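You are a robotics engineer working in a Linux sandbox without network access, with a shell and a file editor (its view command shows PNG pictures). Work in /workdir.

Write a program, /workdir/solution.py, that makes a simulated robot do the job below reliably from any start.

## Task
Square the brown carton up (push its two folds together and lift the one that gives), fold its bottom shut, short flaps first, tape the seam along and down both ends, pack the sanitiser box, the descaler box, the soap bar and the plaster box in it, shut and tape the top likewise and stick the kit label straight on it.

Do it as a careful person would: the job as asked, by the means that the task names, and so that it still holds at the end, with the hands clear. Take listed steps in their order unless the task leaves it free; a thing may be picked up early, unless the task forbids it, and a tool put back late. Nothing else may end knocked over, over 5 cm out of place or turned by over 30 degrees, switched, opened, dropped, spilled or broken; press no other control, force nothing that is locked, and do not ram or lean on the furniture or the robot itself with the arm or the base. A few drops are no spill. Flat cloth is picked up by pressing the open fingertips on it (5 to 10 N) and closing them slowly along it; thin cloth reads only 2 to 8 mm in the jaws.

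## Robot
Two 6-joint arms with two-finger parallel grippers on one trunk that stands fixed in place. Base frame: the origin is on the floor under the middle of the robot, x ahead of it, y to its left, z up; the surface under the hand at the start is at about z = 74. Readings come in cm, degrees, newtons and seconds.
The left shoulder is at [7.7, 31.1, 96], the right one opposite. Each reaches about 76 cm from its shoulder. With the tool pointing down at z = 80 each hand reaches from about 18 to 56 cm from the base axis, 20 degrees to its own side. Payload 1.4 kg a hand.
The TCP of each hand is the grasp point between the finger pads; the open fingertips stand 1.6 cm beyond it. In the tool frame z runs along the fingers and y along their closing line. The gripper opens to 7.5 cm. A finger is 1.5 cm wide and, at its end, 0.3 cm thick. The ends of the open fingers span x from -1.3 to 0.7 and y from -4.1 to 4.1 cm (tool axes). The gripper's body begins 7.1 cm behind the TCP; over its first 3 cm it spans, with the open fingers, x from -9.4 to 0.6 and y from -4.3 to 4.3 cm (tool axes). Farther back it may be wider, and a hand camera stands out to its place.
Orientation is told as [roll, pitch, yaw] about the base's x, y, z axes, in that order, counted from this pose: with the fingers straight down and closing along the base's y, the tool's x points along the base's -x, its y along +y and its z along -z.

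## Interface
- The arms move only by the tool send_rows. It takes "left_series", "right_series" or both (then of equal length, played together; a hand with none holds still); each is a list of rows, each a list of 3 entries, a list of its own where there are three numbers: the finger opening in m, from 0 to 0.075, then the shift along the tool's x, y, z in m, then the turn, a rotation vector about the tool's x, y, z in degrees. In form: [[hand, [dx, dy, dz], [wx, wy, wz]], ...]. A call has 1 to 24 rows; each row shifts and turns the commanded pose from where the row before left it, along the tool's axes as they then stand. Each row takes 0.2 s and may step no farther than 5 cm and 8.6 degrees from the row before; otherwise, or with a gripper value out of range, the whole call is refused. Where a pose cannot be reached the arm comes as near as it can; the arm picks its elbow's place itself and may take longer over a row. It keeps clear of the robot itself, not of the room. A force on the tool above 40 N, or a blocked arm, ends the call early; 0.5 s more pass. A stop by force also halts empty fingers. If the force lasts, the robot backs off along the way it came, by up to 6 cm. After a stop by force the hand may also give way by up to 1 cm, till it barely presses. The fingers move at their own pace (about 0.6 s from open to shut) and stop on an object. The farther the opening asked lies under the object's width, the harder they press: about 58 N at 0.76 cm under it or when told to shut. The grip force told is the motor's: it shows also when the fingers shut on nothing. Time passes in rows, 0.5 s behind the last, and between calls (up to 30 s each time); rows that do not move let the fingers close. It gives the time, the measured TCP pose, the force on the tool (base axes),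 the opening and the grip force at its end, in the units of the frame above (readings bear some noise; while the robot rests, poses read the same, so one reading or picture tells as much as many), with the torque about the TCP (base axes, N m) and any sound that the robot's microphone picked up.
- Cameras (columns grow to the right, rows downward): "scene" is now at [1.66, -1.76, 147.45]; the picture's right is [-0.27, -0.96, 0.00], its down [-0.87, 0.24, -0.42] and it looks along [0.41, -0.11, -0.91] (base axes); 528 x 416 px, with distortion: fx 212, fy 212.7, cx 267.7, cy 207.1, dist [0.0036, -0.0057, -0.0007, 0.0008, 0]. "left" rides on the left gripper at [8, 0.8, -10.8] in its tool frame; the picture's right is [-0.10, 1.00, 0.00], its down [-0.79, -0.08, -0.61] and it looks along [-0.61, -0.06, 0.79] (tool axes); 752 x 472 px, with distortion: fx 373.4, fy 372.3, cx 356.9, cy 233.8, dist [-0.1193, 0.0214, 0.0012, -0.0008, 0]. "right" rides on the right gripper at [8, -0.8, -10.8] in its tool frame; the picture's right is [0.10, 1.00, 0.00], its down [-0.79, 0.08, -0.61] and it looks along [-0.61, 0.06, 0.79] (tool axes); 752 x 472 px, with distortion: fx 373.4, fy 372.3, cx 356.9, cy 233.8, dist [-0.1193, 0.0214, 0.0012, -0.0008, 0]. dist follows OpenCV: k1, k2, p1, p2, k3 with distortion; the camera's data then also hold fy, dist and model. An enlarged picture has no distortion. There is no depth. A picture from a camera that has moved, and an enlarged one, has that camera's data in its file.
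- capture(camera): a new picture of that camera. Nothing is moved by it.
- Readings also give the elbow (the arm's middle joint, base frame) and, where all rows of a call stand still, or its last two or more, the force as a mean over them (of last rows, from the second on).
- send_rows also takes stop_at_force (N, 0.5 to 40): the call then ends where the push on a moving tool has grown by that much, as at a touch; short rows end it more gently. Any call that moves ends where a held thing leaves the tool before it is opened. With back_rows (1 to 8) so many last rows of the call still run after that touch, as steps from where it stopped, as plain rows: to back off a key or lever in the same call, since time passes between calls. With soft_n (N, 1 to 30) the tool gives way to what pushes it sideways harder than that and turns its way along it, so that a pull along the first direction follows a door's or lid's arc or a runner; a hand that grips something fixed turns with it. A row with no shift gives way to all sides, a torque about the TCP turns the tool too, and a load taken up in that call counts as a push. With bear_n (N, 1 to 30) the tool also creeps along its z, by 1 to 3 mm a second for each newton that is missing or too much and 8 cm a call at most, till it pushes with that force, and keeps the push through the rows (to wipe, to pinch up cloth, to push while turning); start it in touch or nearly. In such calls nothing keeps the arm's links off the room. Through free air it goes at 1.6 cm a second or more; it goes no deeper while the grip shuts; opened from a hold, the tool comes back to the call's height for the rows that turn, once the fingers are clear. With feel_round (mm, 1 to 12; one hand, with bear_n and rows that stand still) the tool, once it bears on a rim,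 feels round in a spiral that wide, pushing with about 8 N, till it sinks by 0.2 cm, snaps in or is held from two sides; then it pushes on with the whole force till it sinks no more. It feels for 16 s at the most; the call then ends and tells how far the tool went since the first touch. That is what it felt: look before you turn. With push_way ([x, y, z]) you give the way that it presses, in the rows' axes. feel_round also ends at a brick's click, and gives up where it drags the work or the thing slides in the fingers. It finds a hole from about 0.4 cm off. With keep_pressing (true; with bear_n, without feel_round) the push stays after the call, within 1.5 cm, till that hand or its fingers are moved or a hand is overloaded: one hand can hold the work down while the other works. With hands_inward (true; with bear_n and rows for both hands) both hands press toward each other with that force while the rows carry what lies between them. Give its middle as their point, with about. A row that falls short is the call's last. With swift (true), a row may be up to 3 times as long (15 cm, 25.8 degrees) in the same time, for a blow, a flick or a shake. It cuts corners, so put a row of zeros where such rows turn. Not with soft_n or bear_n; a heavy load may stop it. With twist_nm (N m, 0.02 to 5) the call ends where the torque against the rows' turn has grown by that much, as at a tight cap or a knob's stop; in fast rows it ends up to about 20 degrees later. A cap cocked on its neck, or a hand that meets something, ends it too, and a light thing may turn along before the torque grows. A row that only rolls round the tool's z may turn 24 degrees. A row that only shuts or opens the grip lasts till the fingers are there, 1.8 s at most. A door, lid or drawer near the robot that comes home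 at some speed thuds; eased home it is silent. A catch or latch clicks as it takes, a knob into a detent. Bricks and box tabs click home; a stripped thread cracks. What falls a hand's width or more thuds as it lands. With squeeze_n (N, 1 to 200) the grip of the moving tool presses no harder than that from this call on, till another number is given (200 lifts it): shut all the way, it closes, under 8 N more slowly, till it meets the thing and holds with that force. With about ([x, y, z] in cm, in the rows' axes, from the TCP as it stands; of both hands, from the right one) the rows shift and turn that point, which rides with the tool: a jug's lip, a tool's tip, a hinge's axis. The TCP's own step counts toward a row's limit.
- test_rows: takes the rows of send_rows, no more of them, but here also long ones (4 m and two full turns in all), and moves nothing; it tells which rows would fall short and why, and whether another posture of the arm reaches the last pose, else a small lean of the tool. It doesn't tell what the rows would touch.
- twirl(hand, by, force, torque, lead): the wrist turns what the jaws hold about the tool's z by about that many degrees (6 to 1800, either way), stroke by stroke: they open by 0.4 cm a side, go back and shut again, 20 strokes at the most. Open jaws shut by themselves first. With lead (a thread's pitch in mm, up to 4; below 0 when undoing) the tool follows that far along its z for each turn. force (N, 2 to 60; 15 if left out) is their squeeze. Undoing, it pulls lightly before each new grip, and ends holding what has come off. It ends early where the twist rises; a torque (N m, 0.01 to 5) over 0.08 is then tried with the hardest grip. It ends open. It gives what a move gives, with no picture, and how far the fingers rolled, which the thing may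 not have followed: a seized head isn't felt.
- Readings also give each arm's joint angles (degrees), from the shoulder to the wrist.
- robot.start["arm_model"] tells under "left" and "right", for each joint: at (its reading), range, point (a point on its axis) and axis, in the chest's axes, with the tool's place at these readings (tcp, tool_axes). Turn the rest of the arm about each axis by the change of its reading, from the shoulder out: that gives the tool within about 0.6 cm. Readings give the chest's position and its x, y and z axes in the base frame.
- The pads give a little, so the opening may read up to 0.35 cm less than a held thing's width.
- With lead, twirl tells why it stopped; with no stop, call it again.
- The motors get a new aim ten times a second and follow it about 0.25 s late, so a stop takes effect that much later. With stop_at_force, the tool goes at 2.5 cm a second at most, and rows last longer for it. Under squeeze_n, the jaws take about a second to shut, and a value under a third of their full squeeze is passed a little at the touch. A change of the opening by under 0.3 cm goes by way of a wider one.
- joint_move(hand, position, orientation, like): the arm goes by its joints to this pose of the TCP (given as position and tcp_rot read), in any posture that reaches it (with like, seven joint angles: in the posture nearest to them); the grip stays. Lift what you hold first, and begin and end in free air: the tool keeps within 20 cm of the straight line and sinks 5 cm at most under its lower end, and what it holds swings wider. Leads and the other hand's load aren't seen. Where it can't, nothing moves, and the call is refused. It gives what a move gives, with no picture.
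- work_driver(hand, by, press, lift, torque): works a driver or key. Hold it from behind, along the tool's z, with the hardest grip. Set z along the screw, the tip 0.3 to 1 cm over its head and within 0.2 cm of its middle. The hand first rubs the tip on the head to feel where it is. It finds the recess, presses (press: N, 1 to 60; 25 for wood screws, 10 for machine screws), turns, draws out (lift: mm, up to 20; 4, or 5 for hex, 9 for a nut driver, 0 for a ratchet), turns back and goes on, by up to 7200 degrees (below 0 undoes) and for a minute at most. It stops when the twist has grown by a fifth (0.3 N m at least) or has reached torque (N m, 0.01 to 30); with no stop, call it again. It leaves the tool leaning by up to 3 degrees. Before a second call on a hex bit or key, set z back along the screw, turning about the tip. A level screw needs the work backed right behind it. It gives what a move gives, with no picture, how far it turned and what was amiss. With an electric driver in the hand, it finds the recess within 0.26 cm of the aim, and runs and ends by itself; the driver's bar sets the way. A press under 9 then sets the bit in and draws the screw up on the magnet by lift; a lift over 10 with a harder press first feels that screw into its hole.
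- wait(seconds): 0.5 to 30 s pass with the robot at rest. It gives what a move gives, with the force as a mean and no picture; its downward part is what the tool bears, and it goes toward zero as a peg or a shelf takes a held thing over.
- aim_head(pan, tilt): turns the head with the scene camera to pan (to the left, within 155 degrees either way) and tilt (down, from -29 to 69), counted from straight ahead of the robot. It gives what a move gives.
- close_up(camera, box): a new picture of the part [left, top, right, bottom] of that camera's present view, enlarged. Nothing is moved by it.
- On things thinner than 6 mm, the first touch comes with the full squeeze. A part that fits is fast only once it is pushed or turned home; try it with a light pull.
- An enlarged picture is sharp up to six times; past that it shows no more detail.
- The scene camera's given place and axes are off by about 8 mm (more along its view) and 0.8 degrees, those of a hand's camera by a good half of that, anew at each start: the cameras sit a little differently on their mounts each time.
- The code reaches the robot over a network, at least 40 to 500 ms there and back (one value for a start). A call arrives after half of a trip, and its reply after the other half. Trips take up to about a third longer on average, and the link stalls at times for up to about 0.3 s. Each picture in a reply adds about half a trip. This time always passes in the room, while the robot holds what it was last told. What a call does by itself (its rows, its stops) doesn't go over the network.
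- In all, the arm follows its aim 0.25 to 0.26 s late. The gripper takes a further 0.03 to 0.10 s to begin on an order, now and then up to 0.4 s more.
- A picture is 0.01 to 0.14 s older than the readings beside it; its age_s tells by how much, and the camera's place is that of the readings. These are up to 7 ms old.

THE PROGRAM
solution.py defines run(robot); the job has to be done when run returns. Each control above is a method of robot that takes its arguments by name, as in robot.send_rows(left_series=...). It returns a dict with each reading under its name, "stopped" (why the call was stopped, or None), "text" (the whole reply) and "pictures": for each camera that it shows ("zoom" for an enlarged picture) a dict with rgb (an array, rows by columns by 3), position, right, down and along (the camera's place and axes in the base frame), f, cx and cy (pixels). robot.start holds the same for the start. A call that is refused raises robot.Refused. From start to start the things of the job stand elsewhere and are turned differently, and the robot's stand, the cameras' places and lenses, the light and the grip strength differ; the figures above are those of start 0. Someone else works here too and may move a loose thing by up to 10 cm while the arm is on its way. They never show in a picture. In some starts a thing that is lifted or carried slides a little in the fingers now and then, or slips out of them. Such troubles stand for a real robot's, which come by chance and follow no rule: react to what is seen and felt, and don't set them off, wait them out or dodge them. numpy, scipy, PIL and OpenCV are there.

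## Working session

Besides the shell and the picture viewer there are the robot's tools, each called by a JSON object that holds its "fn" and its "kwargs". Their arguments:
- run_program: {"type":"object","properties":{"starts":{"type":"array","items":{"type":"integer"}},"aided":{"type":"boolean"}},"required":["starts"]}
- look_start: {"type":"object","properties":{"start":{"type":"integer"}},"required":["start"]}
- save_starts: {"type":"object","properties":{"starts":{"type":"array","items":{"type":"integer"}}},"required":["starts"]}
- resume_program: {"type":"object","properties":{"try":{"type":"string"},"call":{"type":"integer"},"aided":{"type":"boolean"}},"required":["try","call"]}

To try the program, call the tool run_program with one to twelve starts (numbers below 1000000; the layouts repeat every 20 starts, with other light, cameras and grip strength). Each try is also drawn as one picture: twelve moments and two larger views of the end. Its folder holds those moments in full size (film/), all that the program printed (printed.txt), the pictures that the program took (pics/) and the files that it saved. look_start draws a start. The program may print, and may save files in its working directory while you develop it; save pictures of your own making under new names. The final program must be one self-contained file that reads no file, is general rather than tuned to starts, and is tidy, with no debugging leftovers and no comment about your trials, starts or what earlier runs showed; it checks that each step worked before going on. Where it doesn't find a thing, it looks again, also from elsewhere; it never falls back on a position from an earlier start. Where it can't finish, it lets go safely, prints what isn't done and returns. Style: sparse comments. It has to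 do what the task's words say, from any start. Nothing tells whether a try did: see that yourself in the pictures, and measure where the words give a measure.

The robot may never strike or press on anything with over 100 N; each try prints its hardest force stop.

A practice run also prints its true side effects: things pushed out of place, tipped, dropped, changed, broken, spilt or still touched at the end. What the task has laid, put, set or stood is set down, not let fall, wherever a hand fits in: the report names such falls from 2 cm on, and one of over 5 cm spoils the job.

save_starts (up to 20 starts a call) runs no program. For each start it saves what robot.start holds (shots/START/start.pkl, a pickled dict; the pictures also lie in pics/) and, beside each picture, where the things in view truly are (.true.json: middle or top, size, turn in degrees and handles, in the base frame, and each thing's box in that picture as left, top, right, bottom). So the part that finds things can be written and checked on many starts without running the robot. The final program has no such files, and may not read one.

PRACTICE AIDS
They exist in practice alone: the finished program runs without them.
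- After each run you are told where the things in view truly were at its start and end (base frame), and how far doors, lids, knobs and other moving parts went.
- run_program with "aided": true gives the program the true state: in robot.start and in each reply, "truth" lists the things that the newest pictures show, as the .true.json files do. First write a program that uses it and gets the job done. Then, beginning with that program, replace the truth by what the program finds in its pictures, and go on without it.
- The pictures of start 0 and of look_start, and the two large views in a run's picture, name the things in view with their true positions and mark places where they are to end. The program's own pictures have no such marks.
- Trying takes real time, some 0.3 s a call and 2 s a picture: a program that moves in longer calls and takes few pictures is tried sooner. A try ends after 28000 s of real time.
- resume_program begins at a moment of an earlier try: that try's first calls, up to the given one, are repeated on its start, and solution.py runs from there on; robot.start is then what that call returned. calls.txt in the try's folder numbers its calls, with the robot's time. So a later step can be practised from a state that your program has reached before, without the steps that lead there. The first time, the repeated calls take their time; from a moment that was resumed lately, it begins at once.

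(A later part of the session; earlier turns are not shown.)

{"fn": "run_program", "kwargs": {"starts": [0,6,10,3], "aided": true}}

```text
start 0: the program ran to its end; ended at 902 s after 399 calls; force stops 0; side effects: none; picture: runs/107_start0/film.png
truly, at the start (base frame, cm): brown carton middle [42.5, -13.9, 74.2], turned -89.0 degrees; sanitiser box middle [44.4, 17.3, 76.6], turned -95.0 degrees; brown carton inside top [38.1, -14.0, 81.3], turned -89.0 degrees; descaler box middle [43.9, 5.3, 76.3], turned -90.0 degrees; soap bar middle [36.0, 17.7, 76.1], turned -95.0 degrees; plaster box middle [35.5, 5.7, 76.2], turned -90.0 degrees; kit label middle [56.8, 11.8, 81.5], turned -113.0 degrees; brown carton left bottom flap middle [34.2, -11.1, 74.8], turned to 0.0 degrees (shut 90.0, open 0.0); brown carton front bottom flap middle [33.9, -14.1, 74.2], turned to 0.0 degrees (shut 90.0, open 0.0); brown carton left wall middle [42.5, -10.9, 74.8], turned to 2.0 degrees (shut 90.0, open 0.0); brown carton back bottom flap middle [34.2, -28.1, 75.1], turned to 0.0 degrees (shut 90.0, open 0.0); brown carton back wall middle [42.8, -27.9, 75.1], turned to 178.0 degrees (shut 90.0, open 0.0); brown carton left top flap middle [50.7, -10.8, 74.8], turned to 0.0 degrees (shut 90.0, open 0.0); brown carton front top flap middle [51.2, -13.8, 74.2], turned to 0.0 degrees (shut 90.0, open 0.0); brown carton back top flap middle [51.4, -27.8, 75.1], turned to 0.0 degrees (shut 90.0, open 0.0); stores board middle [40.0, 11.5, 74.4], turned -93.0 degrees
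truly, at the end (base frame, cm): brown carton middle [38.1, -22.4, 86.1], turned -33.0 degrees; sanitiser box middle [44.4, 17.3, 76.6], turned -95.0 degrees; brown carton inside top [42.1, -16.4, 90.6], turned -33.0 degrees; descaler box middle [43.9, 5.3, 76.3], turned -90.0 degrees; soap bar middle [36.0, 17.7, 76.1], turned -95.0 degrees; plaster box middle [35.5, 5.7, 76.2], turned -90.0 degrees; kit label middle [56.8, 11.8, 81.5], turned -113.0 degrees; brown carton front bottom flap middle [39.7, -20.0, 93.4], turned to 52.3 degrees (shut 90.0, open 0.0); red tape gun middle [49.3, -51.5, 76.9], turned 38.0 degrees; brown carton right bottom flap middle [47.8, -20.1, 90.9], turned to 88.1 degrees (shut 90.0, open 0.0); brown carton front top flap middle [38.2, -22.3, 77.5], turned to 0.7 degrees (shut 90.0, open 0.0); brown carton left bottom flap middle [36.7, -12.9, 90.9], turned to 88.1 degrees (shut 90.0, open 0.0); brown carton right wall middle [50.7, -22.1, 86.1], turned to 88.4 degrees (shut 90.0, open 0.0); brown carton back bottom flap middle [44.8, -13.0, 93.4], turned to 52.4 degrees (shut 90.0, open 0.0); brown carton left wall middle [33.8, -10.9, 86.1], turned to 88.4 degrees (shut 90.0, open 0.0); brown carton right top flap middle [50.7, -22.1, 77.9], turned to -0.0 degrees (shut 90.0, open 0.0)
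truly, parts that move: brown carton left bottom flap turns from 90 (shut) to 0 (open) degrees: 0 at the start, -0.3 to 140 on the way, 88.1 at the end; brown carton front bottom flap turns from 90 (shut) to 0 (open) degrees: 0 at the start, -9.2 to 90.3 on the way, 52.3 at the end; brown carton left wall turns from 90 (shut) to 0 (open) degrees: 2 at the start, 2 to 135 on the way, 88.4 at the end; brown carton back bottom flap turns from 90 (shut) to 0 (open) degrees: 0 at the start, -40 to 90.3 on the way, 52.4 at the end; brown carton back wall turns from 90 (shut) to 0 (open) degrees: 178 at the start, 45 to 178 on the way, 91.6 at the end; brown carton left top flap turns from 90 (shut) to 0 (open) degrees: 0 at the start, 0 to 0 on the way, 0 at the end; brown carton front top flap turns from 90 (shut) to 0 (open) degrees: 0 at the start, -1.1 to 12.8 on the way, 0.7 at the end; brown carton back top flap turns from 90 (shut) to 0 (open) degrees: 0 at the start, -1.8 to 3.5 on the way, 0.7 at the end
start near flap, try 1: the near flap has not bent inward
tape, try 1: a move was stopped: stopped in row 6 (left hand): the arm was blocked (hand on something outside); the commanded pose is now the measured one
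tape, try 2: a move was stopped: stopped in row 14 (left hand): the arm was blocked (hand on something outside); the commanded pose is now the measured one
tape, try 3: a move was stopped: stopped in row 14 (left hand): the arm was blocked (hand on something outside); the commanded pose is now the measured one

start 6: the program ran to its end; ended at 1110 s after 537 calls; force stops 0; side effects: none; picture: runs/107_start6/film.png
truly, at the start (base frame, cm): brown carton middle [40.2, -8.7, 74.2], turned -70.0 degrees; sanitiser box middle [37.6, 23.8, 76.6], turned -93.0 degrees; brown carton inside top [36.0, -10.3, 81.3], turned -70.0 degrees; descaler box middle [37.5, 11.8, 76.3], turned -88.0 degrees; soap bar middle [29.2, 23.8, 76.1], turned -93.0 degrees; plaster box middle [29.1, 11.8, 76.2], turned -88.0 degrees; kit label middle [54.9, 15.2, 81.5], turned -120.0 degrees; brown carton left bottom flap middle [31.4, -8.7, 74.8], turned to 0.0 degrees (shut 90.0, open 0.0); brown carton front bottom flap middle [32.1, -11.7, 74.2], turned to 0.0 degrees (shut 90.0, open 0.0); stores board middle [33.3, 17.8, 74.4], turned -91.0 degrees; brown carton left wall middle [39.2, -5.9, 74.8], turned to 2.0 degrees (shut 90.0, open 0.0); brown carton back bottom flap middle [36.9, -24.8, 75.1], turned to 0.0 degrees (shut 90.0, open 0.0); brown carton back wall middle [45.0, -21.9, 75.1], turned to 178.0 degrees (shut 90.0, open 0.0); brown carton left top flap middle [46.9, -3.1, 74.8], turned to 0.0 degrees (shut 90.0, open 0.0); brown carton front top flap middle [48.3, -5.8, 74.2], turned to 0.0 degrees (shut 90.0, open 0.0); label feeder middle [58.2, 13.3, 77.7], turned -120.0 degrees
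truly, at the end (base frame, cm): brown carton middle [42.5, -25.3, 79.4], turned 156.0 degrees; sanitiser box middle [37.6, 23.8, 76.6], turned -93.0 degrees; brown carton inside top [45.4, -18.7, 74.9], turned 156.0 degrees; descaler box middle [37.5, 11.8, 76.3], turned -88.0 degrees; soap bar middle [29.2, 23.8, 76.1], turned -93.0 degrees; plaster box middle [29.1, 11.8, 76.2], turned -88.0 degrees; kit label middle [54.9, 15.2, 81.5], turned -120.0 degrees; brown carton front top flap middle [42.6, -25.1, 88.0], turned to 1.2 degrees (shut 90.0, open 0.0); red tape gun middle [43.2, -52.4, 76.9], turned 20.0 degrees; brown carton right top flap middle [33.7, -13.6, 86.8], turned to -39.1 degrees (shut 90.0, open 0.0); brown carton left top flap middle [54.5, -22.6, 87.6], turned to -0.5 degrees (shut 90.0, open 0.0); stores board middle [33.3, 17.8, 74.4], turned -91.0 degrees; brown carton right wall middle [35.8, -14.5, 79.3], turned to 87.5 degrees (shut 90.0, open 0.0); brown carton front bottom flap middle [43.9, -22.1, 74.2], turned to 89.4 degrees (shut 90.0, open 0.0); brown carton right bottom flap middle [39.1, -15.8, 74.6], turned to 89.7 degrees (shut 90.0, open 0.0); brown carton back top flap middle [47.7, -12.0, 87.9], turned to 3.3 degrees (shut 90.0, open 0.0)
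truly, parts that move: brown carton left bottom flap turns from 90 (shut) to 0 (open) degrees: 0 at the start, 0 to 139.1 on the way, 89.7 at the end; brown carton front bottom flap turns from 90 (shut) to 0 (open) degrees: 0 at the start, -9.4 to 90.3 on the way, 89.4 at the end; brown carton left wall turns from 90 (shut) to 0 (open) degrees: 2 at the start, 2 to 135 on the way, 87.5 at the end; brown carton back bottom flap turns from 90 (shut) to 0 (open) degrees: 0 at the start, -37.3 to 90.3 on the way, 89.4 at the end; brown carton back wall turns from 90 (shut) to 0 (open) degrees: 178 at the start, 45 to 178 on the way, 92.5 at the end; brown carton left top flap turns from 90 (shut) to 0 (open) degrees: 0 at the start, -1.7 to 2.3 on the way, -0.5 at the end; brown carton front top flap turns from 90 (shut) to 0 (open) degrees: 0 at the start, -0.4 to 13.4 on the way, 1.2 at the end; brown carton back top flap turns from 90 (shut) to 0 (open) degrees: 0 at the start, -1.7 to 17.5 on the way, 3.3 at the end
turn over, try 1: the carton has not turned over
splay, try 1: the near flap has not bent outward
splay, try 2: the near flap has not bent outward
splay, try 3: the left hand cannot reach [ 43. -15.  92.]

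start 10: the program ran to its end; ended at 1180 s after 545 calls; force stops 0; side effects: none; picture: runs/107_start10/film.png
truly, at the start (base frame, cm): brown carton middle [40.0, -10.5, 74.2], turned -67.0 degrees; sanitiser box middle [41.8, 32.2, 76.6], turned -92.0 degrees; brown carton inside top [35.9, -12.2, 81.3], turned -67.0 degrees; descaler box middle [41.9, 20.2, 76.3], turned -87.0 degrees; soap bar middle [33.4, 32.2, 76.1], turned -92.0 degrees; plaster box middle [33.5, 20.2, 76.2], turned -87.0 degrees; kit label middle [53.1, 12.1, 81.5], turned -69.0 degrees; stores board middle [37.7, 26.2, 74.4], turned -89.0 degrees; brown carton left bottom flap middle [31.3, -10.9, 74.8], turned to 0.0 degrees (shut 90.0, open 0.0); label feeder middle [56.6, 13.4, 77.7], turned -69.0 degrees; brown carton front bottom flap middle [32.1, -13.9, 74.2], turned to 0.0 degrees (shut 90.0, open 0.0); brown carton left wall middle [38.8, -7.7, 74.8], turned to 2.0 degrees (shut 90.0, open 0.0); brown carton left top flap middle [46.4, -4.5, 74.8], turned to 0.0 degrees (shut 90.0, open 0.0); brown carton front top flap middle [48.0, -7.1, 74.2], turned to 0.0 degrees (shut 90.0, open 0.0); brown carton back bottom flap middle [37.6, -26.7, 75.1], turned to 0.0 degrees (shut 90.0, open 0.0); brown carton back wall middle [45.5, -23.3, 75.1], turned to 178.0 degrees (shut 90.0, open 0.0)
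truly, at the end (base frame, cm): brown carton middle [41.0, -25.2, 79.2], turned 156.0 degrees; sanitiser box middle [41.8, 32.2, 76.6], turned -92.0 degrees; brown carton inside top [43.9, -18.6, 74.8], turned 156.0 degrees; descaler box middle [41.9, 20.2, 76.3], turned -87.0 degrees; soap bar middle [33.4, 32.2, 76.1], turned -92.0 degrees; plaster box middle [33.5, 20.2, 76.2], turned -87.0 degrees; kit label middle [53.1, 12.1, 81.5], turned -69.0 degrees; brown carton front top flap middle [41.0, -25.1, 87.9], turned to 1.2 degrees (shut 90.0, open 0.0); red tape gun middle [40.2, -52.7, 76.9], turned 21.0 degrees; stores board middle [37.7, 26.2, 74.4], turned -89.0 degrees; brown carton right top flap middle [32.5, -13.5, 86.7], turned to -39.2 degrees (shut 90.0, open 0.0); brown carton left top flap middle [53.2, -22.7, 87.5], turned to -0.0 degrees (shut 90.0, open 0.0); brown carton right wall middle [34.6, -14.4, 79.2], turned to 89.5 degrees (shut 90.0, open 0.0); brown carton front bottom flap middle [42.5, -21.9, 74.2], turned to 90.0 degrees (shut 90.0, open 0.0); brown carton left wall middle [53.2, -22.7, 79.2], turned to 89.5 degrees (shut 90.0, open 0.0); brown carton right bottom flap middle [37.9, -15.9, 74.5], turned to 89.7 degrees (shut 90.0, open 0.0)
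truly, parts that move: brown carton left bottom flap turns from 90 (shut) to 0 (open) degrees: 0 at the start, 0 to 138.4 on the way, 89.7 at the end; brown carton front bottom flap turns from 90 (shut) to 0 (open) degrees: 0 at the start, -7.4 to 90.3 on the way, 90 at the end; brown carton left wall turns from 90 (shut) to 0 (open) degrees: 2 at the start, 2 to 135 on the way, 89.5 at the end; brown carton left top flap turns from 90 (shut) to 0 (open) degrees: 0 at the start, -1.6 to 5.7 on the way, -0 at the end; brown carton front top flap turns from 90 (shut) to 0 (open) degrees: 0 at the start, -3 to 14.2 on the way, 1.2 at the end; brown carton back bottom flap turns from 90 (shut) to 0 (open) degrees: 0 at the start, -52 to 90.3 on the way, 90 at the end; brown carton back wall turns from 90 (shut) to 0 (open) degrees: 178 at the start, 45 to 178 on the way, 90.5 at the end; brown carton back top flap turns from 90 (shut) to 0 (open) degrees: 0 at the start, -4 to 4.2 on the way, -1.4 at the end
crack, try 1: the flap did not come up
turn over, try 1: a move was stopped: stopped in row 3 (left hand): the arm was blocked (hand on something outside); the commanded pose is now the measured one
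turn over, try 2: a move was stopped: stopped in row 13 (left hand): the arm was blocked (hand on something outside); the commanded pose is now the measured one
splay, try 1: the left hand cannot reach [ 43. -15.  90.]
splay, try 2: the near flap has not bent outward
splay, try 3: the near flap has not bent outward

start 3: the program ran to its end; ended at 1060 s after 492 calls; force stops 0; side effects: none; picture: runs/107_start3/film.png
truly, at the start (base frame, cm): brown carton middle [54.0, -16.2, 74.2], turned -108.0 degrees; sanitiser box middle [43.9, 6.3, 76.6], turned 93.0 degrees; brown carton inside top [49.8, -14.8, 81.3], turned -108.0 degrees; descaler box middle [42.7, 18.3, 76.3], turned 98.0 degrees; soap bar middle [52.3, 7.2, 76.1], turned 93.0 degrees; plaster box middle [51.1, 19.1, 76.2], turned 98.0 degrees; kit label middle [63.2, 10.0, 81.5], turned -90.0 degrees; brown carton back bottom flap middle [41.5, -26.8, 75.1], turned to 0.0 degrees (shut 90.0, open 0.0); brown carton front bottom flap middle [45.8, -13.5, 74.2], turned to 0.0 degrees (shut 90.0, open 0.0); brown carton left bottom flap middle [47.1, -10.8, 74.8], turned to 0.0 degrees (shut 90.0, open 0.0); brown carton back wall middle [49.7, -29.5, 75.1], turned to 178.0 degrees (shut 90.0, open 0.0); brown carton left wall middle [54.9, -13.3, 74.8], turned to 2.0 degrees (shut 90.0, open 0.0); stores board middle [47.5, 12.7, 74.4], turned 96.0 degrees; brown carton left top flap middle [62.8, -15.8, 74.8], turned to 0.0 degrees (shut 90.0, open 0.0); brown carton back top flap middle [57.9, -32.1, 75.1], turned to 0.0 degrees (shut 90.0, open 0.0); brown carton front top flap middle [62.2, -18.8, 74.2], turned to 0.0 degrees (shut 90.0, open 0.0)
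truly, at the end (base frame, cm): brown carton middle [40.0, -24.0, 79.2], turned 156.0 degrees; sanitiser box middle [43.9, 6.3, 76.6], turned 93.0 degrees; brown carton inside top [42.9, -17.4, 74.8], turned 156.0 degrees; descaler box middle [42.7, 18.3, 76.3], turned 98.0 degrees; soap bar middle [52.3, 7.2, 76.1], turned 93.0 degrees; plaster box middle [51.1, 19.1, 76.2], turned 98.0 degrees; kit label middle [63.2, 10.0, 81.5], turned -90.0 degrees; brown carton front top flap middle [40.0, -23.9, 87.9], turned to 0.8 degrees (shut 90.0, open 0.0); brown carton right top flap middle [31.6, -12.5, 86.9], turned to -34.4 degrees (shut 90.0, open 0.0); red tape gun middle [52.3, -52.2, 76.9], turned 31.0 degrees; brown carton left top flap middle [52.0, -21.4, 87.5], turned to 1.2 degrees (shut 90.0, open 0.0); brown carton right wall middle [33.5, -13.2, 79.2], turned to 88.7 degrees (shut 90.0, open 0.0); brown carton front bottom flap middle [41.4, -20.7, 74.2], turned to 90.0 degrees (shut 90.0, open 0.0); brown carton left wall middle [52.1, -21.4, 79.2], turned to 88.7 degrees (shut 90.0, open 0.0); brown carton back top flap middle [45.6, -10.6, 87.9], turned to -1.5 degrees (shut 90.0, open 0.0); brown carton right bottom flap middle [36.8, -14.6, 74.6], turned to 89.7 degrees (shut 90.0, open 0.0)
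truly, parts that move: brown carton back bottom flap turns from 90 (shut) to 0 (open) degrees: 0 at the start, -40.9 to 90.3 on the way, 89.9 at the end; brown carton front bottom flap turns from 90 (shut) to 0 (open) degrees: 0 at the start, -9.4 to 90.3 on the way, 90 at the end; brown carton left bottom flap turns from 90 (shut) to 0 (open) degrees: 0 at the start, 0 to 139.1 on the way, 89.7 at the end; brown carton back wall turns from 90 (shut) to 0 (open) degrees: 178 at the start, 45 to 178 on the way, 91.3 at the end; brown carton left wall turns from 90 (shut) to 0 (open) degrees: 2 at the start, 2 to 135 on the way, 88.7 at the end; brown carton left top flap turns from 90 (shut) to 0 (open) degrees: 0 at the start, -0.9 to 6.9 on the way, 1.2 at the end; brown carton back top flap turns from 90 (shut) to 0 (open) degrees: 0 at the start, -6.3 to 5.2 on the way, -1.5 at the end; brown carton front top flap turns from 90 (shut) to 0 (open) degrees: 0 at the start, -1.6 to 11.3 on the way, 0.8 at the end
tape, try 1: a move was stopped: stopped in row 6 (left hand): the arm was blocked (hand on something outside); the commanded pose is now the measured one
splay, try 1: the near flap has not bent outward
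splay, try 2: the near flap has not bent outward
splay, try 3: the near flap has not bent outward
```

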